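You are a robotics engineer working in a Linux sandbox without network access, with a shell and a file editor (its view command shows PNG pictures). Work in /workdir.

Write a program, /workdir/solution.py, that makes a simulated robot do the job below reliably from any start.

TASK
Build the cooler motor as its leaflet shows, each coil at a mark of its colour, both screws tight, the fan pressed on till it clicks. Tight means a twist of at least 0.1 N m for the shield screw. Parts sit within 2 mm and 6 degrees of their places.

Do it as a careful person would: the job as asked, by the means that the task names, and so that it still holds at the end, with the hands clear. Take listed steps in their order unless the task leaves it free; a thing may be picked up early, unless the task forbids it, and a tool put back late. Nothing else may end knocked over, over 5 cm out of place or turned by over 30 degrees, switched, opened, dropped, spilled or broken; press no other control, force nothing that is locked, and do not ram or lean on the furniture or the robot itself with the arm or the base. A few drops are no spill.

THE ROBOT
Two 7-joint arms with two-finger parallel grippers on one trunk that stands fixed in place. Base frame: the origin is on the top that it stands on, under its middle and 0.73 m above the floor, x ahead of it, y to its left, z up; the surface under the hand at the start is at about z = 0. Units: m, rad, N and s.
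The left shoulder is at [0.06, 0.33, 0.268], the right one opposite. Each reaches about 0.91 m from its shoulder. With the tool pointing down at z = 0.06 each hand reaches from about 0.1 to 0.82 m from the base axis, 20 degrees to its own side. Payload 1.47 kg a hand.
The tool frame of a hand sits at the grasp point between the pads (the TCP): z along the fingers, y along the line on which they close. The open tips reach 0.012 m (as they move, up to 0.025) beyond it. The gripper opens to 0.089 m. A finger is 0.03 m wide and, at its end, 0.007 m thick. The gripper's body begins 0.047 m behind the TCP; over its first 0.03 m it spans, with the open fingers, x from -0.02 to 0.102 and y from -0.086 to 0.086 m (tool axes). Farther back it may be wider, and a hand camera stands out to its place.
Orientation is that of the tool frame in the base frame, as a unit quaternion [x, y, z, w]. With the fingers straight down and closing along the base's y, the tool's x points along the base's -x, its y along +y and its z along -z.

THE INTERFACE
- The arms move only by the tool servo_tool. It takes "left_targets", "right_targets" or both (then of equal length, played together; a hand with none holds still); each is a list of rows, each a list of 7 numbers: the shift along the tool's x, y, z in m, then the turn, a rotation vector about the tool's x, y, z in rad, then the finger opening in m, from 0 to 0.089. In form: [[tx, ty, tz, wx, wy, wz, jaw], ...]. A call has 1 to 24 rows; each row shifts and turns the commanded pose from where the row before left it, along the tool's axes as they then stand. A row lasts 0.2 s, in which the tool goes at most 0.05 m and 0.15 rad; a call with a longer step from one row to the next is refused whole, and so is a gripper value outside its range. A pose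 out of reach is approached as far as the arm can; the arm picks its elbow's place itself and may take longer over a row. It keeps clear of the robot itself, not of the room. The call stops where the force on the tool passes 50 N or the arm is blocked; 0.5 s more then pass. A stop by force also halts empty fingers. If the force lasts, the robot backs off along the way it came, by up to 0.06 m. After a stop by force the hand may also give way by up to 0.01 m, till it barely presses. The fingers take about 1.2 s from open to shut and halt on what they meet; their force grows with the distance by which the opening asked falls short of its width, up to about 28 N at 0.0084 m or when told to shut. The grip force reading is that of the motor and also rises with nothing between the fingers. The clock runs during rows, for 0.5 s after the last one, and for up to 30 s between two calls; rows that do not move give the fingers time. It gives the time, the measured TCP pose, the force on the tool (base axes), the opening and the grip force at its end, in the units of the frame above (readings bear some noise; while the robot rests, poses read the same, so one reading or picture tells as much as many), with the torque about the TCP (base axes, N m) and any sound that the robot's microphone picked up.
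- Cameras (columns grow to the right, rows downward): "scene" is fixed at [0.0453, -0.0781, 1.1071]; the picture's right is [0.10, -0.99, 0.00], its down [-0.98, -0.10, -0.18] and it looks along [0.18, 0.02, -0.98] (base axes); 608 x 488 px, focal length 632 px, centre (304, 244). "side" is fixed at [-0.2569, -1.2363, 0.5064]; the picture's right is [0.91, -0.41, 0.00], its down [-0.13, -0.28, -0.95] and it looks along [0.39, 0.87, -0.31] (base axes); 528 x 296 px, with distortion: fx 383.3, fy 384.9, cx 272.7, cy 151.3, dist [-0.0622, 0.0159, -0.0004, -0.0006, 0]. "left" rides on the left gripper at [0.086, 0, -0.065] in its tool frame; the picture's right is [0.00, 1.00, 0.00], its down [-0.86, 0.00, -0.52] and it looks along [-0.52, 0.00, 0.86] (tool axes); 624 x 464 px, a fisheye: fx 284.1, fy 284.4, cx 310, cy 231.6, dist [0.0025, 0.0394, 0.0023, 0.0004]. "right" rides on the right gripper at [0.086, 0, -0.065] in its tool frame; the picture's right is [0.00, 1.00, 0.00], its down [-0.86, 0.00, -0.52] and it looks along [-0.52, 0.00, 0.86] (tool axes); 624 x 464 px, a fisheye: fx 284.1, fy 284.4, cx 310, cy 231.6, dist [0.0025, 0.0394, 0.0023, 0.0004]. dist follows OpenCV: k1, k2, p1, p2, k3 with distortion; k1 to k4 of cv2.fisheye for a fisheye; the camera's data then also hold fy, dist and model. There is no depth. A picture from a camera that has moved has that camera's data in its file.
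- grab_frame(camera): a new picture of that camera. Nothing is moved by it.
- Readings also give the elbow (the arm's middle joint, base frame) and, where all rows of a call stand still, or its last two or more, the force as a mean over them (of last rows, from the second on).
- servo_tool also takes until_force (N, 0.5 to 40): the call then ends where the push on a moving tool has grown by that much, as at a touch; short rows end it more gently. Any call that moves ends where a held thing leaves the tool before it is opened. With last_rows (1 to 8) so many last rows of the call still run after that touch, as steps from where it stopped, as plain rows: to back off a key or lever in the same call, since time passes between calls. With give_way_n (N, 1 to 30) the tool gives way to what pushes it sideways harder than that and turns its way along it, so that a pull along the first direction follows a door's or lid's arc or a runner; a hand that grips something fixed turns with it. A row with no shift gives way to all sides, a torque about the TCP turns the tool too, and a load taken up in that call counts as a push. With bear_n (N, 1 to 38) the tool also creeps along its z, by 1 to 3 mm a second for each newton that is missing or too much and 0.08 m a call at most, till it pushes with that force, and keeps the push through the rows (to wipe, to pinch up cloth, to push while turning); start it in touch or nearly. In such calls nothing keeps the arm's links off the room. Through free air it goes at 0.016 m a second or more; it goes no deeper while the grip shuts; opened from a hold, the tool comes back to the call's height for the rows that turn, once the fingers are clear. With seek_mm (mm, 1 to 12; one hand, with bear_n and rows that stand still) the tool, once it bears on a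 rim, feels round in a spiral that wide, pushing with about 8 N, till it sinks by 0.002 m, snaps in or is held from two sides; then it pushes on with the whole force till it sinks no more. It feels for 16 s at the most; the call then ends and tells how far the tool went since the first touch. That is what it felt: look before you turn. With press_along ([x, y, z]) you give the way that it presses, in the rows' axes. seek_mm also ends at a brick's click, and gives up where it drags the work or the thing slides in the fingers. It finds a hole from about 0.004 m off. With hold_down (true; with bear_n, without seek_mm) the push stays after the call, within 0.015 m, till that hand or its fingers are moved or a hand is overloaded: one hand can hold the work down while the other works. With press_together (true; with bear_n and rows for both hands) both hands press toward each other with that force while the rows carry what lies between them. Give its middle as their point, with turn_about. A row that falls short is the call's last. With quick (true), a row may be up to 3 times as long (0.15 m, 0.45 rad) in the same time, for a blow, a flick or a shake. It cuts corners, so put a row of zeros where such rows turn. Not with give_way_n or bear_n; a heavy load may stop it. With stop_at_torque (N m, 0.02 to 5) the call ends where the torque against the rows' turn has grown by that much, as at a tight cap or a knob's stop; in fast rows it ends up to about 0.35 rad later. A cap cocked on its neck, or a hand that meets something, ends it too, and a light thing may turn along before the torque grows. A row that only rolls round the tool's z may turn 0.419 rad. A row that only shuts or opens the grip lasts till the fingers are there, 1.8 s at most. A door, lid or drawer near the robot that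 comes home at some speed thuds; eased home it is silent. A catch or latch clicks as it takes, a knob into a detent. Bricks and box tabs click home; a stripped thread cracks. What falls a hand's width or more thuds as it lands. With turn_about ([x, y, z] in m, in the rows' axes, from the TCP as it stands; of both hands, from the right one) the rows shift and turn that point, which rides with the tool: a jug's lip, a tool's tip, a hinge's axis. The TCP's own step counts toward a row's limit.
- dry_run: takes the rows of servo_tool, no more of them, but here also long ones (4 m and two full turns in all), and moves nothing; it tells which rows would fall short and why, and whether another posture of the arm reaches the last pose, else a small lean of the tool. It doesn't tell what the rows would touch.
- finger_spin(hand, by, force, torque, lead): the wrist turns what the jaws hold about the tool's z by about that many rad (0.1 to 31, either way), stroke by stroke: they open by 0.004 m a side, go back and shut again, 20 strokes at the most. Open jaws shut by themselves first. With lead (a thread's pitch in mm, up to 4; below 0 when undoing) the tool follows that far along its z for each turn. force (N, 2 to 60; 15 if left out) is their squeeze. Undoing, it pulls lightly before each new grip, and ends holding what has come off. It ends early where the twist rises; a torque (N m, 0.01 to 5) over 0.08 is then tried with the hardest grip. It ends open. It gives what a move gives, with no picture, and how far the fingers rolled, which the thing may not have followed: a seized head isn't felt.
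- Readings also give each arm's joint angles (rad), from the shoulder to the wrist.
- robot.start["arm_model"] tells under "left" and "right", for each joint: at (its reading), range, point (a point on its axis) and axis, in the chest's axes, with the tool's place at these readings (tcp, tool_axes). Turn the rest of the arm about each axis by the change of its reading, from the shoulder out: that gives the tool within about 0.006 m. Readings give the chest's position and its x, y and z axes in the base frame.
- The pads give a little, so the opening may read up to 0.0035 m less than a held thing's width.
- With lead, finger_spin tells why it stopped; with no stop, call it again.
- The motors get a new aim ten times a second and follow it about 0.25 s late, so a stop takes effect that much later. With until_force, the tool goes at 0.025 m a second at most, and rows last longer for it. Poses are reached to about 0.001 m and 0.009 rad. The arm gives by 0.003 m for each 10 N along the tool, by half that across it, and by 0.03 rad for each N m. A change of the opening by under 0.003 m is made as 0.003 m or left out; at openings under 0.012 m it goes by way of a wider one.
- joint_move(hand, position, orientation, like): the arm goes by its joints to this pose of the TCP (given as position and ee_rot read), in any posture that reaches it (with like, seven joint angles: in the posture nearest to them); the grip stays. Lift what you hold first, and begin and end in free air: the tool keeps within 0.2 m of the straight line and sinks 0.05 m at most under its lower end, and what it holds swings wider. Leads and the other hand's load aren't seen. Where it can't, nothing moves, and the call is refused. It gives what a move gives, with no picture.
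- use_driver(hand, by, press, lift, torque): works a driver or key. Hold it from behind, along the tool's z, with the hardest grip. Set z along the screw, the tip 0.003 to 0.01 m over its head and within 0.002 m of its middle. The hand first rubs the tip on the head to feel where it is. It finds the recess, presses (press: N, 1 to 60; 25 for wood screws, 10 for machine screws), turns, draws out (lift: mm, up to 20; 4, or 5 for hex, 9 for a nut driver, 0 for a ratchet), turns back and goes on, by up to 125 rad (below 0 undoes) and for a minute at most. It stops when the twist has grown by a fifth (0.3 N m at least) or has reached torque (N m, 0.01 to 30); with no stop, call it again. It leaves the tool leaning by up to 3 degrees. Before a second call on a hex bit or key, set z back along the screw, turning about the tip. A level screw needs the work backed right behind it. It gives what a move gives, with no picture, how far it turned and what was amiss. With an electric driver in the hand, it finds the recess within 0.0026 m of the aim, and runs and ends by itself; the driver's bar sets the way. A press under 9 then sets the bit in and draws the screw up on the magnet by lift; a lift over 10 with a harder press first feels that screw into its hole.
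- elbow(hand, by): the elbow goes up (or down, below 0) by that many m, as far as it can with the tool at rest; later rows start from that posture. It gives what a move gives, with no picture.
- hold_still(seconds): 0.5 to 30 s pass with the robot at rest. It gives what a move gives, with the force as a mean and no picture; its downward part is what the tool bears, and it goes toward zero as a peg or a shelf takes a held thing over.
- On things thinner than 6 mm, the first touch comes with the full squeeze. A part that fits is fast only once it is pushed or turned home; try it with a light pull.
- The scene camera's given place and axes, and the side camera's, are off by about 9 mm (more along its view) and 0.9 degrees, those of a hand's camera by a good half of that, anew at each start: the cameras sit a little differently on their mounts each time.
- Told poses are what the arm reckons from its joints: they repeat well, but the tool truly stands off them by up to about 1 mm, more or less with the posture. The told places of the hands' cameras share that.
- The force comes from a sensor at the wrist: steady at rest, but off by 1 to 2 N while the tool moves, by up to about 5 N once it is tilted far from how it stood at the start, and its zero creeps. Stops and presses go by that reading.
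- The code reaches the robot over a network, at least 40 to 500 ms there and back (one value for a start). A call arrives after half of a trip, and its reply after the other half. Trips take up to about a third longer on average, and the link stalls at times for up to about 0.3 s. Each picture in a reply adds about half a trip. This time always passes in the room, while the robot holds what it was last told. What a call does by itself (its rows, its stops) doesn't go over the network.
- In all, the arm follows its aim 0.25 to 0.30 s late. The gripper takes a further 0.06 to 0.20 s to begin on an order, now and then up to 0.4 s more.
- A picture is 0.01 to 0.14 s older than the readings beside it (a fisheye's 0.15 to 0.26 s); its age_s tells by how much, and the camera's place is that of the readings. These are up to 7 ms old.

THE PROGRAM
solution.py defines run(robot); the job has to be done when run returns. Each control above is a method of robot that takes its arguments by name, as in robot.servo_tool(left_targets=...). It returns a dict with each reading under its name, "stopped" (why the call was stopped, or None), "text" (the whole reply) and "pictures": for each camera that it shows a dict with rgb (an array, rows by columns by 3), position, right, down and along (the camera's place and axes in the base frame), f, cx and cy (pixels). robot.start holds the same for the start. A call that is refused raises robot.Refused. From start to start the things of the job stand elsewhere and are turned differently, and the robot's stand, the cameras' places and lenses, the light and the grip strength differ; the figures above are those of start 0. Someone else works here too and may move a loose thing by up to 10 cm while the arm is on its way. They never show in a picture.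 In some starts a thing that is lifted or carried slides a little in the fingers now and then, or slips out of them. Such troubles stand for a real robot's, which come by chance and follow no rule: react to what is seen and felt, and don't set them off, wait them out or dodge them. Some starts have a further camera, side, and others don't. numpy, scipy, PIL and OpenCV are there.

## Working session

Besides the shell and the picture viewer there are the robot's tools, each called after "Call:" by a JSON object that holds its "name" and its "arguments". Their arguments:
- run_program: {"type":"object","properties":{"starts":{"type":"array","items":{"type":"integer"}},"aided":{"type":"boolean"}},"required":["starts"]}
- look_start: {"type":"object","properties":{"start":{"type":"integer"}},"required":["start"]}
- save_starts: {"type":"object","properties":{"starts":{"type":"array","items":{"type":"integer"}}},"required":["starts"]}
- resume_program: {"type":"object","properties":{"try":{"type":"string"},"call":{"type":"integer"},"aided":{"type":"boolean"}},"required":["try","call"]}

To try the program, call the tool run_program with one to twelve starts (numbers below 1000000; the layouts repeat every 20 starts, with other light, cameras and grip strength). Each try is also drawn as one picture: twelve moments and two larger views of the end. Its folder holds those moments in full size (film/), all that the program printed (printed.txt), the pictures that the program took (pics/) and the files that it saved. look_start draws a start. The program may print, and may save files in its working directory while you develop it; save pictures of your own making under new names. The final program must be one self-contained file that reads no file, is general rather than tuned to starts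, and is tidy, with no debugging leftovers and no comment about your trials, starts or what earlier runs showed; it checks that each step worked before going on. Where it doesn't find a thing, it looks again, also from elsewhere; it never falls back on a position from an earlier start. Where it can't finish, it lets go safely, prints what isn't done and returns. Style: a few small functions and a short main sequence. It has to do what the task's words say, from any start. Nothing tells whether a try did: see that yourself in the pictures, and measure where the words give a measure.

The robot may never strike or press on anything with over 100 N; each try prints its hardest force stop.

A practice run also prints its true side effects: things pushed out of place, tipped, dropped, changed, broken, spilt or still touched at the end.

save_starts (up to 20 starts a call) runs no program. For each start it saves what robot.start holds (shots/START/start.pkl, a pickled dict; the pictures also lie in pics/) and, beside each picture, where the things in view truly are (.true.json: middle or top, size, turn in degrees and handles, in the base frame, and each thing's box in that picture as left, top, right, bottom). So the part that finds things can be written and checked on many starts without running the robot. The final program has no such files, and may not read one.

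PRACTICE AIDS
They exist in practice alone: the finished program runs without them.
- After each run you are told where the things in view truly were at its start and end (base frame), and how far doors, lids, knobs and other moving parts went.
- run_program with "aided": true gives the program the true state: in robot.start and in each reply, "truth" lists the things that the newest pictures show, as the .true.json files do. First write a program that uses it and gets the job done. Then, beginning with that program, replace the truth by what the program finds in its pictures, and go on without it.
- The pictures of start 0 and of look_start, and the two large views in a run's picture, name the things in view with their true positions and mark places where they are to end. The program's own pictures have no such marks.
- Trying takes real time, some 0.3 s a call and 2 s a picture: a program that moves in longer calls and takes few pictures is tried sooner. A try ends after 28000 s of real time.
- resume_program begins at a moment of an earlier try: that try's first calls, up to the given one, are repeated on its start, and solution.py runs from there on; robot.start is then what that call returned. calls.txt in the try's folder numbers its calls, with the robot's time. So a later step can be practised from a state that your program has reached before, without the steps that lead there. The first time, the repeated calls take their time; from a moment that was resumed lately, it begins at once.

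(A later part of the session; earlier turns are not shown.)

Call:
{"name": "run_program", "arguments": {"starts": [87,98,83,86,85,97,94,82,84,89,92,93], "aided": true}}

```text
start 87: the program ran to its end; ended at 2815 s after 1152 calls; force stops 1, the hardest at 50 N; side effects: none; picture: runs/039_start87/film.png
truly, at the start (base frame, m): blued spring washer middle [0.24, -0.172, 0.015], turned -90.0 degrees; sealed motor bearing middle [0.24, -0.227, 0.018], turned -90.0 degrees; red pole coil middle [0.265, 0.163, 0.02], turned 106.0 degrees; yellow pole coil middle [0.221, 0.115, 0.02], turned 79.0 degrees; red pole coil middle [0.142, 0.247, 0.02], turned -167.0 degrees; yellow pole coil middle [0.298, 0.216, 0.02], turned -20.0 degrees; red pole coil middle [0.221, 0.255, 0.02], turned 50.0 degrees; yellow pole coil middle [0.331, 0.307, 0.02], turned 112.0 degrees; red pole coil middle [0.18, 0.328, 0.02], turned 40.0 degrees; yellow pole coil middle [0.345, 0.415, 0.02], turned 157.0 degrees; cage rotor middle [0.236, -0.065, 0.042], turned 137.0 degrees; brass rotor spacer middle [0.299, -0.281, 0.005], turned 107.0 degrees; sealed motor bearing middle [0.24, -0.283, 0.018], turned -90.0 degrees; upper motor shield middle [0.435, 0.175, 0.013], turned -10.0 degrees; black water slinger middle [0.167, -0.055, 0.003], turned -138.0 degrees; shield screw middle [0.587, -0.228, 0.004], turned -80.0 degrees
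truly, at the end (base frame, m): blued spring washer middle [0.355, 0.01, 0.005], turned 161.0 degrees; sealed motor bearing middle [0.356, 0.009, 0.01], turned -148.0 degrees; red pole coil middle [0.32, 0.009, 0.03], turned 180.0 degrees; yellow pole coil middle [0.33, 0.035, 0.03], turned 136.0 degrees; red pole coil middle [0.355, 0.045, 0.03], turned 90.0 degrees; yellow pole coil middle [0.381, -0.016, 0.03], turned -45.0 degrees; red pole coil middle [0.355, -0.026, 0.03], turned -90.0 degrees; yellow pole coil middle [0.33, -0.016, 0.03], turned -135.0 degrees; red pole coil middle [0.391, 0.01, 0.03], turned 0.0 degrees; yellow pole coil middle [0.38, 0.035, 0.03], turned 45.0 degrees; cage rotor middle [0.355, 0.009, 0.049], turned 168.0 degrees; sealed motor bearing middle [0.355, 0.009, 0.057], turned -56.0 degrees; upper motor shield middle [0.355, 0.009, 0.055], turned -90.0 degrees; black water slinger middle [0.355, 0.009, 0.071], turned -103.0 degrees; shield screw middle [0.355, -0.056, 0.042], turned 26.0 degrees; shield screw middle [0.355, 0.076, 0.042], turned 49.0 degrees
108 there is no room for the fingers at the washer; trying again
595 the fingers did not close on the screw as they should; trying again
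601 there is no room for the fingers at the screw; trying again
602 neither hand gets at the screw or its place; trying again
620 the fingers did not close on the screw as they should; trying again
621 neither hand gets at the screw or its place; trying again
636 the screw is not where it was; trying again
648 the screw is not where it was; trying again
664 the screw is not where it was; trying again
676 the screw is not where it was; trying again
969 the screw is not tight yet; trying again
1152 The motor is built.
calls 1152 t 2815.3 real 6780

start 98: the program ran to its end; ended at 2105 s after 938 calls; force stops 0; side effects: none; picture: runs/039_start98/film.png
truly, at the start (base frame, m): blued spring washer middle [0.24, -0.272, 0.015], turned -90.0 degrees; sealed motor bearing middle [0.239, -0.327, 0.018], turned -91.0 degrees; red pole coil middle [0.204, 0.021, 0.02], turned -64.0 degrees; yellow pole coil middle [0.276, 0.013, 0.02], turned -1.0 degrees; red pole coil middle [0.218, 0.128, 0.02], turned 112.0 degrees; yellow pole coil middle [0.396, 0.078, 0.02], turned -7.0 degrees; red pole coil middle [0.205, 0.192, 0.02], turned -9.0 degrees; yellow pole coil middle [0.317, 0.077, 0.02], turned 6.0 degrees; red pole coil middle [0.254, 0.351, 0.02], turned 11.0 degrees; yellow pole coil middle [0.303, 0.254, 0.02], turned 108.0 degrees; cage rotor middle [0.475, -0.16, 0.042], turned -70.0 degrees; brass rotor spacer middle [0.111, -0.263, 0.005], turned -45.0 degrees; sealed motor bearing middle [0.24, -0.383, 0.018], turned -90.0 degrees; upper motor shield middle [0.173, -0.127, 0.013], turned -25.0 degrees; black water slinger middle [0.487, -0.289, 0.003], turned -58.0 degrees; shield screw middle [0.389, -0.318, 0.004], turned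 -42.0 degrees
truly, at the end (base frame, m): sealed motor bearing middle [0.353, -0.089, 0.01], turned -55.0 degrees; red pole coil middle [0.352, -0.124, 0.03], turned -95.0 degrees; yellow pole coil middle [0.377, -0.116, 0.03], turned -49.0 degrees; red pole coil middle [0.318, -0.086, 0.03], turned 176.0 degrees; yellow pole coil middle [0.327, -0.113, 0.03], turned -140.0 degrees; red pole coil middle [0.389, -0.091, 0.03], turned -3.0 degrees; yellow pole coil middle [0.331, -0.062, 0.03], turned 133.0 degrees; red pole coil middle [0.356, -0.053, 0.03], turned 86.0 degrees; yellow pole coil middle [0.381, -0.065, 0.03], turned 43.0 degrees; cage rotor middle [0.353, -0.089, 0.049], turned -98.0 degrees; sealed motor bearing middle [0.353, -0.089, 0.057], turned -28.0 degrees; upper motor shield middle [0.354, -0.089, 0.055], turned -95.0 degrees; black water slinger middle [0.353, -0.089, 0.071], turned -36.0 degrees; shield screw middle [0.358, -0.023, 0.042], turned 59.0 degrees; shield screw middle [0.349, -0.155, 0.042], turned -99.0 degrees; cream cooling fan middle [0.353, -0.089, 0.087], turned -123.0 degrees
709 the screw is not tight yet; trying again
834 the screw is not tight yet; trying again
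938 The motor is built.
calls 938 t 2105.0 real 6004

start 83: the program ran to its end; ended at 2390 s after 1113 calls; force stops 0; side effects: none; picture: runs/039_start83/film.png
truly, at the start (base frame, m): blued spring washer middle [0.19, -0.122, 0.015], turned -90.0 degrees; sealed motor bearing middle [0.19, -0.177, 0.018], turned -90.0 degrees; red pole coil middle [0.088, 0.084, 0.02], turned -121.0 degrees; yellow pole coil middle [0.216, 0.12, 0.02], turned 21.0 degrees; red pole coil middle [0.137, 0.233, 0.02], turned 73.0 degrees; yellow pole coil middle [0.241, 0.186, 0.02], turned 11.0 degrees; red pole coil middle [0.234, 0.249, 0.02], turned 37.0 degrees; yellow pole coil middle [0.337, 0.377, 0.02], turned -42.0 degrees; red pole coil middle [0.159, 0.482, 0.02], turned 109.0 degrees; yellow pole coil middle [0.338, 0.48, 0.02], turned -16.0 degrees; cage rotor middle [0.185, 0.028, 0.042], turned -71.0 degrees; brass rotor spacer middle [0.095, -0.035, 0.005], turned -166.0 degrees; sealed motor bearing middle [0.19, -0.233, 0.018], turned -90.0 degrees; upper motor shield middle [0.356, 0.228, 0.013], turned 93.0 degrees; black water slinger middle [0.093, -0.103, 0.003], turned 15.0 degrees; shield screw middle [0.352, -0.121, 0.004], turned -46.0 degrees
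truly, at the end (base frame, m): blued spring washer middle [0.302, 0.064, 0.005], turned 134.0 degrees; sealed motor bearing middle [0.303, 0.064, 0.01], turned 59.0 degrees; red pole coil middle [0.338, 0.065, 0.03], turned 2.0 degrees; yellow pole coil middle [0.278, 0.038, 0.03], turned -134.0 degrees; red pole coil middle [0.267, 0.063, 0.03], turned -179.0 degrees; yellow pole coil middle [0.277, 0.088, 0.03], turned 136.0 degrees; red pole coil middle [0.302, 0.099, 0.03], turned 92.0 degrees; cage rotor middle [0.303, 0.064, 0.049], turned -53.0 degrees; sealed motor bearing middle [0.303, 0.063, 0.057], turned -111.0 degrees; upper motor shield middle [0.303, 0.063, 0.055], turned 91.0 degrees; black water slinger middle [0.303, 0.064, 0.071], turned -26.0 degrees; shield screw middle [0.304, -0.002, 0.042], turned -137.0 degrees; shield screw middle [0.301, 0.13, 0.042], turned 73.0 degrees; cream cooling fan middle [0.303, 0.064, 0.087], turned 121.0 degrees
32 the right camera's pictures disagree; trying again
256 the red coil is not where it was; trying again
448 the spacer slipped out; trying again
716 the screw is not tight yet; trying again
869 the driver has slid in the hand or off the screw; trying again
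964 the screw is not tight yet; trying again
1109 The motor is built.
calls 1109 t 2390.1 real 7074

start 86: the program ran to its end; ended at 2223 s after 939 calls; force stops 0; side effects: none; picture: runs/039_start86/film.png
truly, at the start (base frame, m): blued spring washer middle [0.24, -0.372, 0.015], turned -90.0 degrees; sealed motor bearing middle [0.24, -0.427, 0.018], turned -90.0 degrees; red pole coil middle [0.132, -0.168, 0.02], turned -70.0 degrees; yellow pole coil middle [0.254, -0.029, 0.02], turned 9.0 degrees; red pole coil middle [0.234, -0.079, 0.02], turned -146.0 degrees; yellow pole coil middle [0.307, 0.001, 0.02], turned -22.0 degrees; red pole coil middle [0.181, 0.035, 0.02], turned 62.0 degrees; yellow pole coil middle [0.266, 0.101, 0.02], turned 11.0 degrees; red pole coil middle [0.099, 0.172, 0.02], turned 137.0 degrees; yellow pole coil middle [0.206, 0.13, 0.02], turned -177.0 degrees; cage rotor middle [0.172, -0.254, 0.042], turned 137.0 degrees; brass rotor spacer middle [0.118, -0.408, 0.005], turned -148.0 degrees; sealed motor bearing middle [0.24, -0.483, 0.018], turned -90.0 degrees; upper motor shield middle [0.434, -0.03, 0.013], turned -11.0 degrees; black water slinger middle [0.096, -0.561, 0.003], turned -145.0 degrees; shield screw middle [0.405, -0.457, 0.004], turned 30.0 degrees
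truly, at the end (base frame, m): sealed motor bearing middle [0.355, -0.189, 0.057], turned -25.0 degrees; red pole coil middle [0.355, -0.225, 0.03], turned -90.0 degrees; yellow pole coil middle [0.381, -0.215, 0.03], turned -45.0 degrees; red pole coil middle [0.32, -0.19, 0.03], turned 179.0 degrees; yellow pole coil middle [0.331, -0.164, 0.03], turned 135.0 degrees; red pole coil middle [0.356, -0.154, 0.03], turned 90.0 degrees; yellow pole coil middle [0.381, -0.165, 0.03], turned 44.0 degrees; red pole coil middle [0.391, -0.19, 0.03], turned 0.0 degrees; yellow pole coil middle [0.33, -0.215, 0.03], turned -136.0 degrees; cage rotor middle [0.356, -0.19, 0.049], turned 113.0 degrees; sealed motor bearing middle [0.355, -0.19, 0.01], turned 36.0 degrees; upper motor shield middle [0.356, -0.189, 0.055], turned -91.0 degrees; black water slinger middle [0.356, -0.189, 0.071], turned -40.0 degrees; shield screw middle [0.356, -0.124, 0.042], turned 63.0 degrees; shield screw middle [0.355, -0.256, 0.042], turned -128.0 degrees; cream cooling fan middle [0.356, -0.19, 0.087], turned 0.0 degrees
420 something is in the way of the spacer; trying again
473 the shield is not where it was; trying again
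938 The motor is built.
calls 938 t 2223.3 real 6221

start 85: the program ran to its end; ended at 1908 s after 885 calls; force stops 0; side effects: none; picture: runs/039_start85/film.png
truly, at the start (base frame, m): blued spring washer middle [0.24, -0.272, 0.015], turned -90.0 degrees; sealed motor bearing middle [0.24, -0.327, 0.018], turned -90.0 degrees; red pole coil middle [0.193, -0.042, 0.02], turned 144.0 degrees; yellow pole coil middle [0.208, 0.027, 0.02], turned 1.0 degrees; red pole coil middle [0.124, 0.042, 0.02], turned 85.0 degrees; yellow pole coil middle [0.293, 0.123, 0.02], turned -5.0 degrees; red pole coil middle [0.173, 0.129, 0.02], turned 72.0 degrees; yellow pole coil middle [0.357, 0.221, 0.02], turned 56.0 degrees; red pole coil middle [0.205, 0.29, 0.02], turned -133.0 degrees; yellow pole coil middle [0.297, 0.253, 0.02], turned -162.0 degrees; cage rotor middle [0.484, -0.213, 0.042], turned -71.0 degrees; brass rotor spacer middle [0.139, -0.109, 0.005], turned 88.0 degrees; sealed motor bearing middle [0.24, -0.383, 0.018], turned -90.0 degrees; upper motor shield middle [0.435, 0.075, 0.013], turned -10.0 degrees; black water slinger middle [0.104, -0.256, 0.003], turned -31.0 degrees; shield screw middle [0.408, -0.282, 0.004], turned 33.0 degrees
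truly, at the end (base frame, m): sealed motor bearing middle [0.357, -0.093, 0.01], turned -41.0 degrees; red pole coil middle [0.356, -0.057, 0.03], turned 89.0 degrees; yellow pole coil middle [0.382, -0.067, 0.03], turned 46.0 degrees; red pole coil middle [0.393, -0.093, 0.03], turned 3.0 degrees; yellow pole coil middle [0.383, -0.118, 0.03], turned -44.0 degrees; red pole coil middle [0.322, -0.094, 0.03], turned 180.0 degrees; yellow pole coil middle [0.332, -0.068, 0.03], turned 136.0 degrees; red pole coil middle [0.358, -0.129, 0.03], turned -89.0 degrees; yellow pole coil middle [0.332, -0.118, 0.03], turned -134.0 degrees; cage rotor middle [0.357, -0.093, 0.049], turned -132.0 degrees; sealed motor bearing middle [0.357, -0.093, 0.057], turned -20.0 degrees; upper motor shield middle [0.357, -0.093, 0.055], turned -89.0 degrees; black water slinger middle [0.357, -0.093, 0.071], turned -28.0 degrees; shield screw middle [0.358, -0.159, 0.042], turned -85.0 degrees; shield screw middle [0.356, -0.027, 0.042], turned 50.0 degrees; cream cooling fan middle [0.357, -0.093, 0.087], turned 1.0 degrees
364 the rotor slipped out; trying again
415 the spacer slipped out; trying again
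806 the slinger slipped out; trying again
884 The motor is built.
calls 884 t 1908.4 real 5538

start 97: the program ran to its end; ended at 2020 s after 893 calls; force stops 0; side effects: none; picture: runs/039_start97/film.png
truly, at the start (base frame, m): blued spring washer middle [0.24, -0.172, 0.015], turned -90.0 degrees; sealed motor bearing middle [0.24, -0.227, 0.018], turned -90.0 degrees; red pole coil middle [0.174, 0.061, 0.02], turned -109.0 degrees; yellow pole coil middle [0.275, 0.147, 0.02], turned -1.0 degrees; red pole coil middle [0.186, 0.193, 0.02], turned -51.0 degrees; yellow pole coil middle [0.208, 0.127, 0.02], turned 14.0 degrees; red pole coil middle [0.19, 0.246, 0.02], turned -101.0 degrees; yellow pole coil middle [0.329, 0.281, 0.02], turned -179.0 degrees; red pole coil middle [0.189, 0.358, 0.02], turned -145.0 degrees; yellow pole coil middle [0.305, 0.351, 0.02], turned -38.0 degrees; cage rotor middle [0.245, -0.015, 0.042], turned -103.0 degrees; brass rotor spacer middle [0.469, 0.01, 0.005], turned 48.0 degrees; sealed motor bearing middle [0.24, -0.283, 0.018], turned -90.0 degrees; upper motor shield middle [0.435, 0.175, 0.013], turned -10.0 degrees; black water slinger middle [0.232, 0.047, 0.003], turned 48.0 degrees; shield screw middle [0.481, -0.119, 0.004], turned -45.0 degrees
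truly, at the end (base frame, m): sealed motor bearing middle [0.355, 0.01, 0.01], turned -161.0 degrees; red pole coil middle [0.32, 0.01, 0.03], turned 180.0 degrees; yellow pole coil middle [0.38, -0.015, 0.03], turned -44.0 degrees; red pole coil middle [0.355, 0.046, 0.03], turned 91.0 degrees; yellow pole coil middle [0.38, 0.035, 0.03], turned 45.0 degrees; red pole coil middle [0.391, 0.011, 0.03], turned 1.0 degrees; yellow pole coil middle [0.331, 0.036, 0.03], turned 139.0 degrees; red pole coil middle [0.355, -0.025, 0.03], turned -90.0 degrees; yellow pole coil middle [0.331, -0.015, 0.03], turned -136.0 degrees; cage rotor middle [0.355, 0.01, 0.049], turned -133.0 degrees; sealed motor bearing middle [0.356, 0.01, 0.057], turned -34.0 degrees; upper motor shield middle [0.355, 0.01, 0.055], turned -90.0 degrees; black water slinger middle [0.355, 0.01, 0.071], turned 77.0 degrees; shield screw middle [0.356, -0.055, 0.042], turned -74.0 degrees; shield screw middle [0.355, 0.077, 0.042], turned 73.0 degrees; cream cooling fan middle [0.355, 0.01, 0.087], turned -121.0 degrees
260 the red coil is not where it was; trying again
893 The motor is built.
calls 893 t 2019.5 real 5886

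start 94: the program ran to its end; ended at 1974 s after 949 calls; force stops 1, the hardest at 50 N; side effects: none; picture: runs/039_start94/film.png
truly, at the start (base frame, m): blued spring washer middle [0.19, -0.172, 0.015], turned -90.0 degrees; sealed motor bearing middle [0.19, -0.227, 0.018], turned -90.0 degrees; red pole coil middle [0.168, 0.164, 0.02], turned 103.0 degrees; yellow pole coil middle [0.152, 0.092, 0.02], turned 7.0 degrees; red pole coil middle [0.184, 0.212, 0.02], turned -172.0 degrees; yellow pole coil middle [0.247, 0.131, 0.02], turned -10.0 degrees; red pole coil middle [0.247, 0.177, 0.02], turned -5.0 degrees; yellow pole coil middle [0.202, 0.287, 0.02], turned 10.0 degrees; red pole coil middle [0.245, 0.233, 0.02], turned 79.0 degrees; yellow pole coil middle [0.254, 0.316, 0.02], turned -11.0 degrees; cage rotor middle [0.26, -0.102, 0.042], turned 179.0 degrees; brass rotor spacer middle [0.34, -0.261, 0.005], turned -15.0 degrees; sealed motor bearing middle [0.19, -0.283, 0.018], turned -90.0 degrees; upper motor shield middle [0.385, 0.175, 0.013], turned -10.0 degrees; black water slinger middle [0.411, -0.02, 0.003], turned -157.0 degrees; shield screw middle [0.336, -0.097, 0.004], turned 96.0 degrees
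truly, at the end (base frame, m): sealed motor bearing middle [0.306, 0.01, 0.01], turned -67.0 degrees; red pole coil middle [0.27, 0.01, 0.03], turned -178.0 degrees; yellow pole coil middle [0.331, 0.035, 0.03], turned 46.0 degrees; red pole coil middle [0.341, 0.01, 0.03], turned 0.0 degrees; yellow pole coil middle [0.331, -0.015, 0.03], turned -45.0 degrees; red pole coil middle [0.306, 0.045, 0.03], turned 90.0 degrees; yellow pole coil middle [0.28, 0.035, 0.03], turned 135.0 degrees; red pole coil middle [0.305, -0.026, 0.03], turned -90.0 degrees; yellow pole coil middle [0.28, -0.015, 0.03], turned -134.0 degrees; cage rotor middle [0.306, 0.009, 0.049], turned -149.0 degrees; sealed motor bearing middle [0.306, 0.01, 0.057], turned -124.0 degrees; upper motor shield middle [0.306, 0.009, 0.055], turned -90.0 degrees; black water slinger middle [0.306, 0.009, 0.071], turned -124.0 degrees; shield screw middle [0.306, -0.056, 0.042], turned -84.0 degrees; cream cooling fan middle [0.306, 0.009, 0.087], turned 65.0 degrees; scrap tray middle [0.235, 0.74, 0.013], turned -90.0 degrees
753 the screw is not tight yet; trying again
949 The motor is built.
calls 949 t 1974.3 real 5738

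start 82: the program ran to its end; ended at 2341 s after 1065 calls; force stops 1, the hardest at 50 N; side effects: none; picture: runs/039_start82/film.png
truly, at the start (base frame, m): blued spring washer middle [0.24, -0.172, 0.015], turned -90.0 degrees; sealed motor bearing middle [0.24, -0.227, 0.018], turned -90.0 degrees; red pole coil middle [0.095, 0.012, 0.02], turned -175.0 degrees; yellow pole coil middle [0.315, 0.139, 0.02], turned 35.0 degrees; red pole coil middle [0.201, 0.061, 0.02], turned 92.0 degrees; yellow pole coil middle [0.251, 0.21, 0.02], turned 17.0 degrees; red pole coil middle [0.135, 0.133, 0.02], turned 54.0 degrees; yellow pole coil middle [0.255, 0.146, 0.02], turned -119.0 degrees; red pole coil middle [0.204, 0.364, 0.02], turned -127.0 degrees; yellow pole coil middle [0.393, 0.289, 0.02], turned -18.0 degrees; cage rotor middle [0.168, -0.107, 0.042], turned -63.0 degrees; brass rotor spacer middle [0.227, 0.01, 0.005], turned 99.0 degrees; sealed motor bearing middle [0.24, -0.283, 0.018], turned -90.0 degrees; upper motor shield middle [0.435, 0.175, 0.013], turned -10.0 degrees; black water slinger middle [0.466, -0.048, 0.003], turned -112.0 degrees; shield screw middle [0.498, -0.203, 0.004], turned 91.0 degrees
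truly, at the end (base frame, m): sealed motor bearing middle [0.352, 0.012, 0.01], turned 164.0 degrees; yellow pole coil middle [0.376, 0.039, 0.03], turned 47.0 degrees; red pole coil middle [0.317, 0.011, 0.03], turned -176.0 degrees; yellow pole coil middle [0.326, 0.037, 0.03], turned 138.0 degrees; red pole coil middle [0.388, 0.014, 0.03], turned 2.0 degrees; yellow pole coil middle [0.378, -0.012, 0.03], turned -41.0 degrees; red pole coil middle [0.354, -0.023, 0.03], turned -90.0 degrees; yellow pole coil middle [0.328, -0.013, 0.03], turned -132.0 degrees; cage rotor middle [0.352, 0.012, 0.049], turned -49.0 degrees; brass rotor spacer middle [0.352, 0.012, 0.049], turned 76.0 degrees; sealed motor bearing middle [0.352, 0.013, 0.057], turned -65.0 degrees; upper motor shield middle [0.352, 0.013, 0.055], turned -88.0 degrees; black water slinger middle [0.352, 0.012, 0.071], turned -78.0 degrees; shield screw middle [0.355, -0.053, 0.042], turned -59.0 degrees; shield screw middle [0.349, 0.078, 0.042], turned 130.0 degrees; cream cooling fan middle [0.352, 0.012, 0.087], turned -117.0 degrees
104 the bearing slipped out; trying again
374 the yellow coil slipped out; trying again
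583 the screw slipped out; trying again
774 the screw is not tight yet; trying again
890 the screw is not tight yet; trying again
954 the screw is not tight yet; trying again
1065 The motor is built.
calls 1065 t 2340.8 real 6410

start 84: the program ran to its end; ended at 2469 s after 1193 calls; force stops 0; side effects: none; picture: runs/039_start84/film.png
truly, at the start (base frame, m): blued spring washer middle [0.24, -0.222, 0.015], turned -90.0 degrees; sealed motor bearing middle [0.24, -0.277, 0.018], turned -90.0 degrees; red pole coil middle [0.183, 0.149, 0.02], turned 35.0 degrees; yellow pole coil middle [0.18, -0.007, 0.02], turned 28.0 degrees; red pole coil middle [0.258, 0.142, 0.02], turned 37.0 degrees; yellow pole coil middle [0.313, 0.093, 0.02], turned 9.0 degrees; red pole coil middle [0.112, 0.139, 0.02], turned 4.0 degrees; yellow pole coil middle [0.316, 0.195, 0.02], turned 23.0 degrees; red pole coil middle [0.177, 0.206, 0.02], turned 23.0 degrees; yellow pole coil middle [0.328, 0.267, 0.02], turned 90.0 degrees; cage rotor middle [0.479, -0.094, 0.042], turned 29.0 degrees; brass rotor spacer middle [0.278, -0.465, 0.005], turned 87.0 degrees; sealed motor bearing middle [0.24, -0.333, 0.018], turned -90.0 degrees; upper motor shield middle [0.435, 0.125, 0.013], turned -10.0 degrees; black water slinger middle [0.233, -0.036, 0.003], turned 25.0 degrees; shield screw middle [0.379, -0.253, 0.004], turned -72.0 degrees
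truly, at the end (base frame, m): blued spring washer middle [0.354, -0.04, 0.005], turned 149.0 degrees; sealed motor bearing middle [0.354, -0.04, 0.01], turned -66.0 degrees; red pole coil middle [0.355, -0.004, 0.03], turned 93.0 degrees; yellow pole coil middle [0.329, -0.064, 0.03], turned -132.0 degrees; red pole coil middle [0.319, -0.039, 0.03], turned -176.0 degrees; yellow pole coil middle [0.379, -0.014, 0.03], turned 43.0 degrees; red pole coil middle [0.389, -0.04, 0.03], turned -1.0 degrees; yellow pole coil middle [0.379, -0.064, 0.03], turned -48.0 degrees; red pole coil middle [0.354, -0.075, 0.03], turned -91.0 degrees; yellow pole coil middle [0.329, -0.014, 0.03], turned 139.0 degrees; cage rotor middle [0.354, -0.04, 0.049], turned 15.0 degrees; brass rotor spacer middle [0.355, -0.04, 0.049], turned 108.0 degrees; sealed motor bearing middle [0.354, -0.039, 0.057], turned -62.0 degrees; upper motor shield middle [0.354, -0.039, 0.055], turned -90.0 degrees; black water slinger middle [0.354, -0.04, 0.071], turned 61.0 degrees; shield screw middle [0.354, -0.106, 0.042], turned -143.0 degrees
557 the fingers did not close on the screw as they should; trying again
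568 the fingers did not close on the screw as they should; trying again
579 the fingers did not close on the screw as they should; trying again
590 the fingers did not close on the screw as they should; trying again
703 the driver has slid in the hand or off the screw; trying again
779 the driver has slid in the hand or off the screw; trying again
823 the driver has slid in the hand or off the screw; trying again
860 the screw is not tight yet; trying again
959 the screw is not tight yet; trying again
1145 the fan is not where it was; trying again
1193 The motor is built.
calls 1193 t 2468.7 real 7343

start 89: the program ran to its end; ended at 2053 s after 985 calls; force stops 0; side effects: none; picture: runs/039_start89/film.png
truly, at the start (base frame, m): blued spring washer middle [0.19, -0.122, 0.015], turned -90.0 degrees; sealed motor bearing middle [0.19, -0.177, 0.018], turned -90.0 degrees; red pole coil middle [0.168, 0.091, 0.02], turned 9.0 degrees; yellow pole coil middle [0.264, 0.19, 0.02], turned -86.0 degrees; red pole coil middle [0.139, 0.204, 0.02], turned -20.0 degrees; yellow pole coil middle [0.194, 0.219, 0.02], turned 12.0 degrees; red pole coil middle [0.153, 0.361, 0.02], turned 45.0 degrees; yellow pole coil middle [0.256, 0.304, 0.02], turned -24.0 degrees; red pole coil middle [0.271, 0.499, 0.02], turned 38.0 degrees; yellow pole coil middle [0.229, 0.372, 0.02], turned -48.0 degrees; cage rotor middle [0.057, -0.192, 0.042], turned 101.0 degrees; brass rotor spacer middle [0.083, 0.067, 0.005], turned 82.0 degrees; sealed motor bearing middle [0.19, -0.233, 0.018], turned -90.0 degrees; upper motor shield middle [0.385, 0.225, 0.013], turned -10.0 degrees; black water slinger middle [0.243, -0.07, 0.003], turned 142.0 degrees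; shield screw middle [0.414, -0.337, 0.004], turned -16.0 degrees
truly, at the end (base frame, m): sealed motor bearing middle [0.305, 0.061, 0.01], turned 53.0 degrees; red pole coil middle [0.269, 0.061, 0.03], turned -180.0 degrees; yellow pole coil middle [0.33, 0.035, 0.03], turned -45.0 degrees; red pole coil middle [0.341, 0.06, 0.03], turned 0.0 degrees; yellow pole coil middle [0.331, 0.086, 0.03], turned 44.0 degrees; red pole coil middle [0.305, 0.025, 0.03], turned -91.0 degrees; yellow pole coil middle [0.279, 0.036, 0.03], turned -134.0 degrees; red pole coil middle [0.305, 0.096, 0.03], turned 91.0 degrees; yellow pole coil middle [0.28, 0.086, 0.03], turned 136.0 degrees; cage rotor middle [0.305, 0.061, 0.049], turned 56.0 degrees; sealed motor bearing middle [0.305, 0.061, 0.057], turned -116.0 degrees; upper motor shield middle [0.305, 0.061, 0.055], turned -90.0 degrees; black water slinger middle [0.305, 0.06, 0.071], turned 95.0 degrees; shield screw middle [0.305, 0.126, 0.042], turned 78.0 degrees; shield screw middle [0.305, -0.006, 0.042], turned -142.0 degrees; cream cooling fan middle [0.305, 0.061, 0.087], turned 1.0 degrees
123 the red coil is not where it was; trying again
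606 there is no room for the fingers at the screw; trying again
919 the fan is not where it was; trying again
936 the fan is not where it was; trying again
983 The motor is built.
calls 983 t 2053.2 real 5733

start 92: the program ran to its end; ended at 2290 s after 906 calls; force stops 1, the hardest at 50 N; side effects: none; picture: runs/039_start92/film.png
truly, at the start (base frame, m): blued spring washer middle [0.24, -0.272, 0.015], turned -90.0 degrees; sealed motor bearing middle [0.24, -0.327, 0.018], turned -90.0 degrees; red pole coil middle [0.149, 0.048, 0.02], turned 29.0 degrees; yellow pole coil middle [0.223, -0.081, 0.02], turned -26.0 degrees; red pole coil middle [0.256, 0.004, 0.02], turned 137.0 degrees; yellow pole coil middle [0.294, 0.069, 0.02], turned 168.0 degrees; red pole coil middle [0.225, 0.228, 0.02], turned -125.0 degrees; yellow pole coil middle [0.231, 0.066, 0.02], turned 10.0 degrees; red pole coil middle [0.196, 0.292, 0.02], turned -141.0 degrees; yellow pole coil middle [0.291, 0.269, 0.02], turned 125.0 degrees; cage rotor middle [0.408, -0.498, 0.042], turned -171.0 degrees; brass rotor spacer middle [0.381, -0.426, 0.005], turned 144.0 degrees; sealed motor bearing middle [0.239, -0.383, 0.018], turned -84.0 degrees; upper motor shield middle [0.41, 0.083, 0.013], turned 3.0 degrees; black water slinger middle [0.139, -0.377, 0.003], turned -101.0 degrees; shield screw middle [0.385, -0.227, 0.004], turned -108.0 degrees
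truly, at the end (base frame, m): blued spring washer middle [0.356, -0.09, 0.005], turned -118.0 degrees; sealed motor bearing middle [0.356, -0.09, 0.01], turned -56.0 degrees; red pole coil middle [0.356, -0.126, 0.03], turned -88.0 degrees; yellow pole coil middle [0.331, -0.065, 0.03], turned 136.0 degrees; red pole coil middle [0.356, -0.055, 0.03], turned 90.0 degrees; yellow pole coil middle [0.381, -0.115, 0.03], turned -44.0 degrees; red pole coil middle [0.391, -0.09, 0.03], turned 0.0 degrees; yellow pole coil middle [0.381, -0.065, 0.03], turned 46.0 degrees; red pole coil middle [0.321, -0.09, 0.03], turned -180.0 degrees; yellow pole coil middle [0.331, -0.115, 0.03], turned -134.0 degrees; cage rotor middle [0.356, -0.09, 0.049], turned -113.0 degrees; brass rotor spacer middle [0.356, -0.09, 0.049], turned 173.0 degrees; sealed motor bearing middle [0.356, -0.09, 0.057], turned -35.0 degrees; upper motor shield middle [0.357, -0.09, 0.055], turned -90.0 degrees; black water slinger middle [0.356, -0.09, 0.071], turned -15.0 degrees; shield screw middle [0.355, -0.024, 0.042], turned 88.0 degrees
546 the screw slipped out; trying again
681 the driver has slid in the hand or off the screw; trying again
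906 The motor is built.
calls 906 t 2290.2 real 6554

start 93: the program ran to its end; ended at 2354 s after 1152 calls; force stops 0; side effects: none; picture: runs/039_start93/film.png
truly, at the start (base frame, m): blued spring washer middle [0.24, -0.472, 0.015], turned -90.0 degrees; sealed motor bearing middle [0.24, -0.527, 0.018], turned -90.0 degrees; red pole coil middle [0.17, -0.189, 0.02], turned 124.0 degrees; yellow pole coil middle [0.313, -0.15, 0.02], turned -6.0 degrees; red pole coil middle [0.245, -0.195, 0.02], turned 0.0 degrees; yellow pole coil middle [0.316, -0.105, 0.02], turned -1.0 degrees; red pole coil middle [0.354, 0.019, 0.02], turned -2.0 degrees; yellow pole coil middle [0.256, -0.089, 0.02], turned 37.0 degrees; red pole coil middle [0.063, -0.105, 0.02], turned -104.0 degrees; yellow pole coil middle [0.207, 0.081, 0.02], turned 175.0 degrees; cage rotor middle [0.153, -0.587, 0.042], turned 118.0 degrees; brass rotor spacer middle [0.211, -0.092, 0.005], turned -95.0 degrees; sealed motor bearing middle [0.24, -0.583, 0.018], turned -90.0 degrees; upper motor shield middle [0.435, -0.125, 0.013], turned -10.0 degrees; black water slinger middle [0.259, -0.336, 0.003], turned 55.0 degrees; shield screw middle [0.296, -0.396, 0.004], turned 50.0 degrees
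truly, at the end (base frame, m): blued spring washer middle [0.353, -0.287, 0.005], turned -3.0 degrees; sealed motor bearing middle [0.353, -0.287, 0.01], turned 0.0 degrees; red pole coil middle [0.348, -0.322, 0.03], turned -93.0 degrees; yellow pole coil middle [0.381, -0.265, 0.03], turned 39.0 degrees; red pole coil middle [0.357, -0.252, 0.03], turned 85.0 degrees; yellow pole coil middle [0.376, -0.314, 0.03], turned -53.0 degrees; red pole coil middle [0.389, -0.291, 0.03], turned -6.0 degrees; yellow pole coil middle [0.331, -0.26, 0.03], turned 129.0 degrees; yellow pole coil middle [0.326, -0.308, 0.03], turned -140.0 degrees; cage rotor middle [0.353, -0.287, 0.049], turned -168.0 degrees; sealed motor bearing middle [0.353, -0.286, 0.057], turned 9.0 degrees; upper motor shield middle [0.353, -0.286, 0.055], turned -97.0 degrees; black water slinger middle [0.353, -0.287, 0.071], turned -23.0 degrees; shield screw middle [0.346, -0.352, 0.042], turned -102.0 degrees; cream cooling fan middle [0.353, -0.287, 0.087], turned 53.0 degrees; red cross screwdriver middle [0.317, -0.544, 0.015], turned 89.0 degrees
250 the red coil slipped out; trying again
317 the yellow coil slipped out; trying again
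668 the driver slipped out; trying again
753 the driver has slid in the hand or off the screw; trying again
897 the screw is not tight yet; trying again
1026 the screw is not tight yet; trying again
1152 The motor is built.
calls 1152 t 2354.4 real 6337
```

```bash
cd /workdir; pgrep -af mc1.py; awk '{print $1, $(NF-1)}' mc1.txt | sort | uniq -c; grep NONE mc1.txt | cut -c1-120 | head -40; ls runs/039_start87
```

```text
     88 bearing direct
     17 red NONE
     60 red aside
     11 red direct
     16 screw NONE
    134 screw aside
     27 screw direct
      1 slinger aside
     87 slinger direct
      2 spacer NONE
     13 spacer aside
     73 spacer direct
     88 washer direct
screw 037_start60 0 room 0.1 ang 289 r 64 yaw 94 NONE 33.5
screw 037_start60 0 room 0.1 ang 289 r 64 yaw 94 NONE 229.2
screw 037_start61 0 room 0.6 ang 360 r 67 yaw 128 NONE 47.1
red coil 037_start60 4 room 13.4 ang 46 r 91 yaw 254 NONE 14.2
red coil 037_start50 4 room 5.0 ang 57 r 89 yaw 236 NONE 14.2
screw 037_start50 0 room 0.9 ang 318 r 64 yaw 63 NONE 45.7
red coil 037_start50 4 room 9.5 ang 243 r 87 yaw 220 NONE 20.6
screw 037_start50 0 room 2.1 ang 296 r 70 yaw 131 NONE 45.7
screw 037_start61 0 room 0.6 ang 290 r 68 yaw 335 NONE 60.9
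red coil 037_start61 4 room 10.1 ang 113 r 87 yaw 79 NONE 19.4
screw 037_start76 0 room 1.3 ang 104 r 66 yaw 124 NONE 33.3
screw 037_start68 0 room 0.9 ang 116 r 65 yaw 315 NONE 38.9
screw 037_start76 0 room 1.7 ang 107 r 70 yaw 49 NONE 51.6
red coil 037_start68 4 room 1.9 ang 233 r 79 yaw 76 NONE 8.8
screw 037_start68 0 room 1.4 ang 116 r 63 yaw 62 NONE 54.9
screw 037_start50 0 room 0.3 ang 107 r 67 yaw 156 NONE 68.9
red coil 037_start68 0 room 8.1 ang 154 r 77 yaw 60 NONE 22.3
screw 037_start61 0 room 10.1 ang 247 r 75 yaw 113 NONE 43.3
red coil 037_start50 4 room 3.5 ang 62 r 82 yaw 62 NONE 12.4
screw 037_start61 0 room 8.2 ang 35 r 77 yaw 167 NONE 29.5
red coil 037_start61 2 room 0.7 ang 307 r 76 yaw 355 NONE 14.6
red coil 037_start50 4 room 4.8 ang 67 r 85 yaw 19 NONE 12.6
spacer 037_start61 0 room 2.4 ang 75 r 68 yaw 96 NONE 72.8
red coil 037_start76 3 room 5.9 ang 244 r 79 yaw 208 NONE 12.6
red coil 037_start50 3 room 0.3 ang 18 r 76 yaw 233 NONE 12.6
screw 037_start68 0 room 3.4 ang 69 r 65 yaw 299 NONE 38.0
spacer 037_start61 0 room 1.1 ang 295 r 64 yaw 295 NONE 56.3
red coil 037_start68 1 room 6.8 ang 116 r 81 yaw 244 NONE 14.3
red coil 037_start68 4 room 2.3 ang 304 r 72 yaw 180 NONE 11.5
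red coil 037_start50 4 room 3.8 ang 120 r 82 yaw 222 NONE 11.9
screw 037_start60 0 room 7.5 ang 71 r 74 yaw 38 NONE 41.1
red coil 037_start50 4 room 5.5 ang 48 r 83 yaw 146 NONE 12.2
screw 037_start76 0 room 1.9 ang 304 r 69 yaw 324 NONE 43.3
red coil 037_start50 3 room 1.0 ang 46 r 76 yaw 132 NONE 12.3
red coil 037_start60 4 room 2.0 ang 36 r 78 yaw 34 NONE 10.4
calls.txt
film
film.png
log.txt
pics
printed.txt
snap0.jpg
snap1.jpg
snap2.jpg
solution.py
states.pkl
views.pkl
```

```bash
cd /workdir && for s in 87 94 82 92; do echo == $s; grep -n -i "50 N\|force" runs/039_start$s/log.txt | grep -v "until_force\|push on\|grown" | cut -c1-260 | head -4; done; cat lg.py
```

```text
== 87
66: 133    . servo_tool l ["stopped in row 13 (left hand): the force on the tool changed by as much as was asked; the commanded pose now lies on the row's line, as far along as t"] [-0.1  0.6  0.7]
82: 154    . servo_tool l ["stopped in row 9 (left hand): the force on the tool changed by as much as was asked; the commanded pose now lies on the row's line, as far along as th"] [0.1 0.2 0.5]
84: 160    . servo_tool l ["stopped in row 14 (left hand): the force on the tool changed by as much as was asked; the commanded pose now lies on the row's line, as far along as t"] [0.2 0.1 0.7]
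100: 181    . servo_tool r ["stopped in row 16 (right hand): the force on the tool changed by as much as was asked; the commanded pose now lies on the row's line, as far along as "] [ 0.   2.6 -0.3]
== 94
59:  91    . servo_tool r ["stopped in row 13 (right hand): the force on the tool changed by as much as was asked; the commanded pose now lies on the row's line, as far along as "] [0.1 0.1 0.1]
75: 112    . servo_tool r ["stopped in row 9 (right hand): the force on the tool changed by as much as was asked; the commanded pose now lies on the row's line, as far along as t"] [0.4 0.9 0.3]
77: 113    . servo_tool r ['stopped in row 1 (right hand): the force on the tool passed its limit at 50 N (the readings are from after the stop); the commanded pose is now the me'] [ 0.3  0.2 -0.2]
78: 118    . servo_tool r ["stopped in row 12 (right hand): the force on the tool changed by as much as was asked; the commanded pose now lies on the row's line, as far along as "] [0.  0.  0.2]
== 82
58:  85    . servo_tool l ['stopped in row 8 (left hand): the force on the tool passed its limit at 50 N (the readings are from after the stop); the commanded pose is now the mea'] [ 0.1 -0.2  0.2]
60:  91    . servo_tool l ["stopped in row 13 (left hand): the force on the tool changed by as much as was asked; the commanded pose now lies on the row's line, as far along as t"] [ 0.1 -0.4  0.4]
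83: 134    . servo_tool l ["stopped in row 9 (left hand): the force on the tool changed by as much as was asked; the commanded pose now lies on the row's line, as far along as th"] [0.  0.  0.3]
85: 140    . servo_tool l ["stopped in row 14 (left hand): the force on the tool changed by as much as was asked; the commanded pose now lies on the row's line, as far along as t"] [0.3 0.  0.3]
== 92
59:  85    . servo_tool r ["stopped in row 13 (right hand): the force on the tool changed by as much as was asked; the commanded pose now lies on the row's line, as far along as "] [-0.2 -0.5  0.6]
75: 106    . servo_tool r ["stopped in row 9 (right hand): the force on the tool changed by as much as was asked; the commanded pose now lies on the row's line, as far along as t"] [-0.6 -1.5  2.1]
77: 112    . servo_tool r ["stopped in row 11 (right hand): the force on the tool changed by as much as was asked; the commanded pose now lies on the row's line, as far along as "] [-0.2 -0.5  0.7]
94: 134    . servo_tool r ['stopped in row 1 (right hand): the force on the tool passed its limit at 50 N (the readings are from after the stop); the commanded pose is now the me'] [ 0.1 -0.1  0.5]
import sys,re
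d=sys.argv[1]; a=int(sys.argv[2]) if len(sys.argv)>2 else 0; b=int(sys.argv[3]) if len(sys.argv)>3 else 9999; skip=sys.argv[4] if len(sys.argv)>4 else '^$'
last=None
for l in open(f'runs/{d}/log.txt'):
    try: n=int(l[:4])
    except: continue
    l=re.sub(r"'stops so far[^']*'(, )?",'',l)
    if re.search(r'\. \w+ \w \[\] ',l) or re.search('===== [a-z ]*$',l): continue
    if not a<=n<=b or re.search(skip,l): continue
    l=re.sub(r'\["stopped in row (\d+) \(\w+ hand\): the force on the tool changed.*?"\]',r'touch@\1',l.rstrip()); l=re.sub(r' +',' ',l).replace('[ ','[').replace(' ]',']')
    if 'true-est' in l: print(' |',l.split('true-est')[1].strip(),end=''); continue
    l=l.replace('the commanded pose is now the measured one','').replace('(the readings are from after the stop)','').replace('np.float64','').replace(' hand): the force on the tool passed its limit at',')').replace('stopped in row','row').replace('it sank and bears again, or is held from two sides','sank')
    key=l.split(' ')[:4]
    if 'move' in key and key[:3]==last: continue
    last=key[:3]; print('\n'+l.strip()[:170],end='')
print()
```

```bash
cd /workdir && for s in 87 94 82 92; do echo == $s; n=$(grep "passed its limit" runs/039_start$s/log.txt | head -1 | cut -c1-4); python lg.py 039_start$s $((n-7)) $((n+4)) | cut -c1-200; sed -n "$((n-4)),$((n+2))p" runs/039_start$s/calls.txt | cut -c1-260; done
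```

```text
== 87

178 track housing [0.79 0.79] [-0. 0.3 -0.9 -0. -0. 0.1] 0.0 1
178 held red coil [-0. -0.2 0.7 0. -0. 0.1] | [0.7 1.1 0.6] yaw 180.0 -180 tilt 1
181 . servo_tool r touch@16 [0. 2.6 -0.3]
181 left 13.4 [0.2 0.5]
182 . servo_tool r touch@5 [-0.3 1.8 0.]
182 left 11.7 [0.1 0.3]
183 left -0.9 [-0.1 0.9]
184 . servo_tool r ['row 1 (right) 50 N ; the commanded pose is now the me'] [0.8 0.1 0.8]
180 458.4 s servo_tool
181 462.3 s servo_tool
182 463.9 s servo_tool
183 466.9 s servo_tool
184 467.9 s servo_tool
185 469.4 s servo_tool
186 470.4 s servo_tool
== 94

108 track housing [0.77 0.77] [-0.2 0.1 0.1 -0. 0. 0.2] 0.0 1
108 held bearing [-0. 0.1 0.1 0.2 -0. -0.4] | [-0.7 1.7 -0.2] yaw -69.0 75 tilt 1
112 . servo_tool r touch@9 [0.4 0.9 0.3]
112 left 0.7 [-0.1 1.2]
113 . servo_tool r ['row 1 (right) 50 N ; the commanded pose is now the me'] [0.3 0.2 -0.2]
109 254.2 s servo_tool
110 255.1 s servo_tool
111 260.5 s servo_tool
112 263.1 s servo_tool
113 263.7 s servo_tool
114 265.0 s servo_tool
115 266.2 s servo_tool
== 82

78 track housing [0.78 0.78] [-0.6 0. 0.1 -0. -0. 0.8] 0.0 1
78 held washer [-0. 0.5 -1.8 -0.1 0. 0.7] | [0.1 0. 0.5] yaw 151.0 -46 tilt 1
81 track housing [0.74 0.74] [-0.2 -0.4 -0.2 0. 0. -0.1] 0.0 1
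81 held washer [-0. -0.2 -0.8 -0.1 0. -0.9] | [0.6 -0.7 0.6] yaw 152.0 -44 tilt 3
85 . servo_tool l ['row 8 (left) 50 N ; the commanded pose is now the mea'] [0.1 -0.2 0.2]
85 left 1.1 [-0.4 0.7]
81 230.6 s grab_frame
82 234.7 s servo_tool
83 235.8 s servo_tool
84 241.2 s servo_tool
85 243.4 s servo_tool
86 244.7 s servo_tool
87 245.9 s servo_tool
== 92

129 track housing [0.76 0.76] [0.2 -0. -0.2 -0. 0. 0.] 0.0 1
129 held red coil [-0.1 -0.2 -0.4 0. -0. 1.] | [0.5 0.1 -0.4] yaw 90.0 89 tilt 0
133 left -1.1 [0.4 -0.2]
134 . servo_tool r ['row 1 (right) 50 N ; the commanded pose is now the me'] [0.1 -0.1 0.5]
130 361.7 s servo_tool
131 363.0 s servo_tool
132 368.7 s servo_tool
133 369.8 s servo_tool
134 371.2 s servo_tool
135 372.8 s servo_tool
136 373.9 s servo_tool
```

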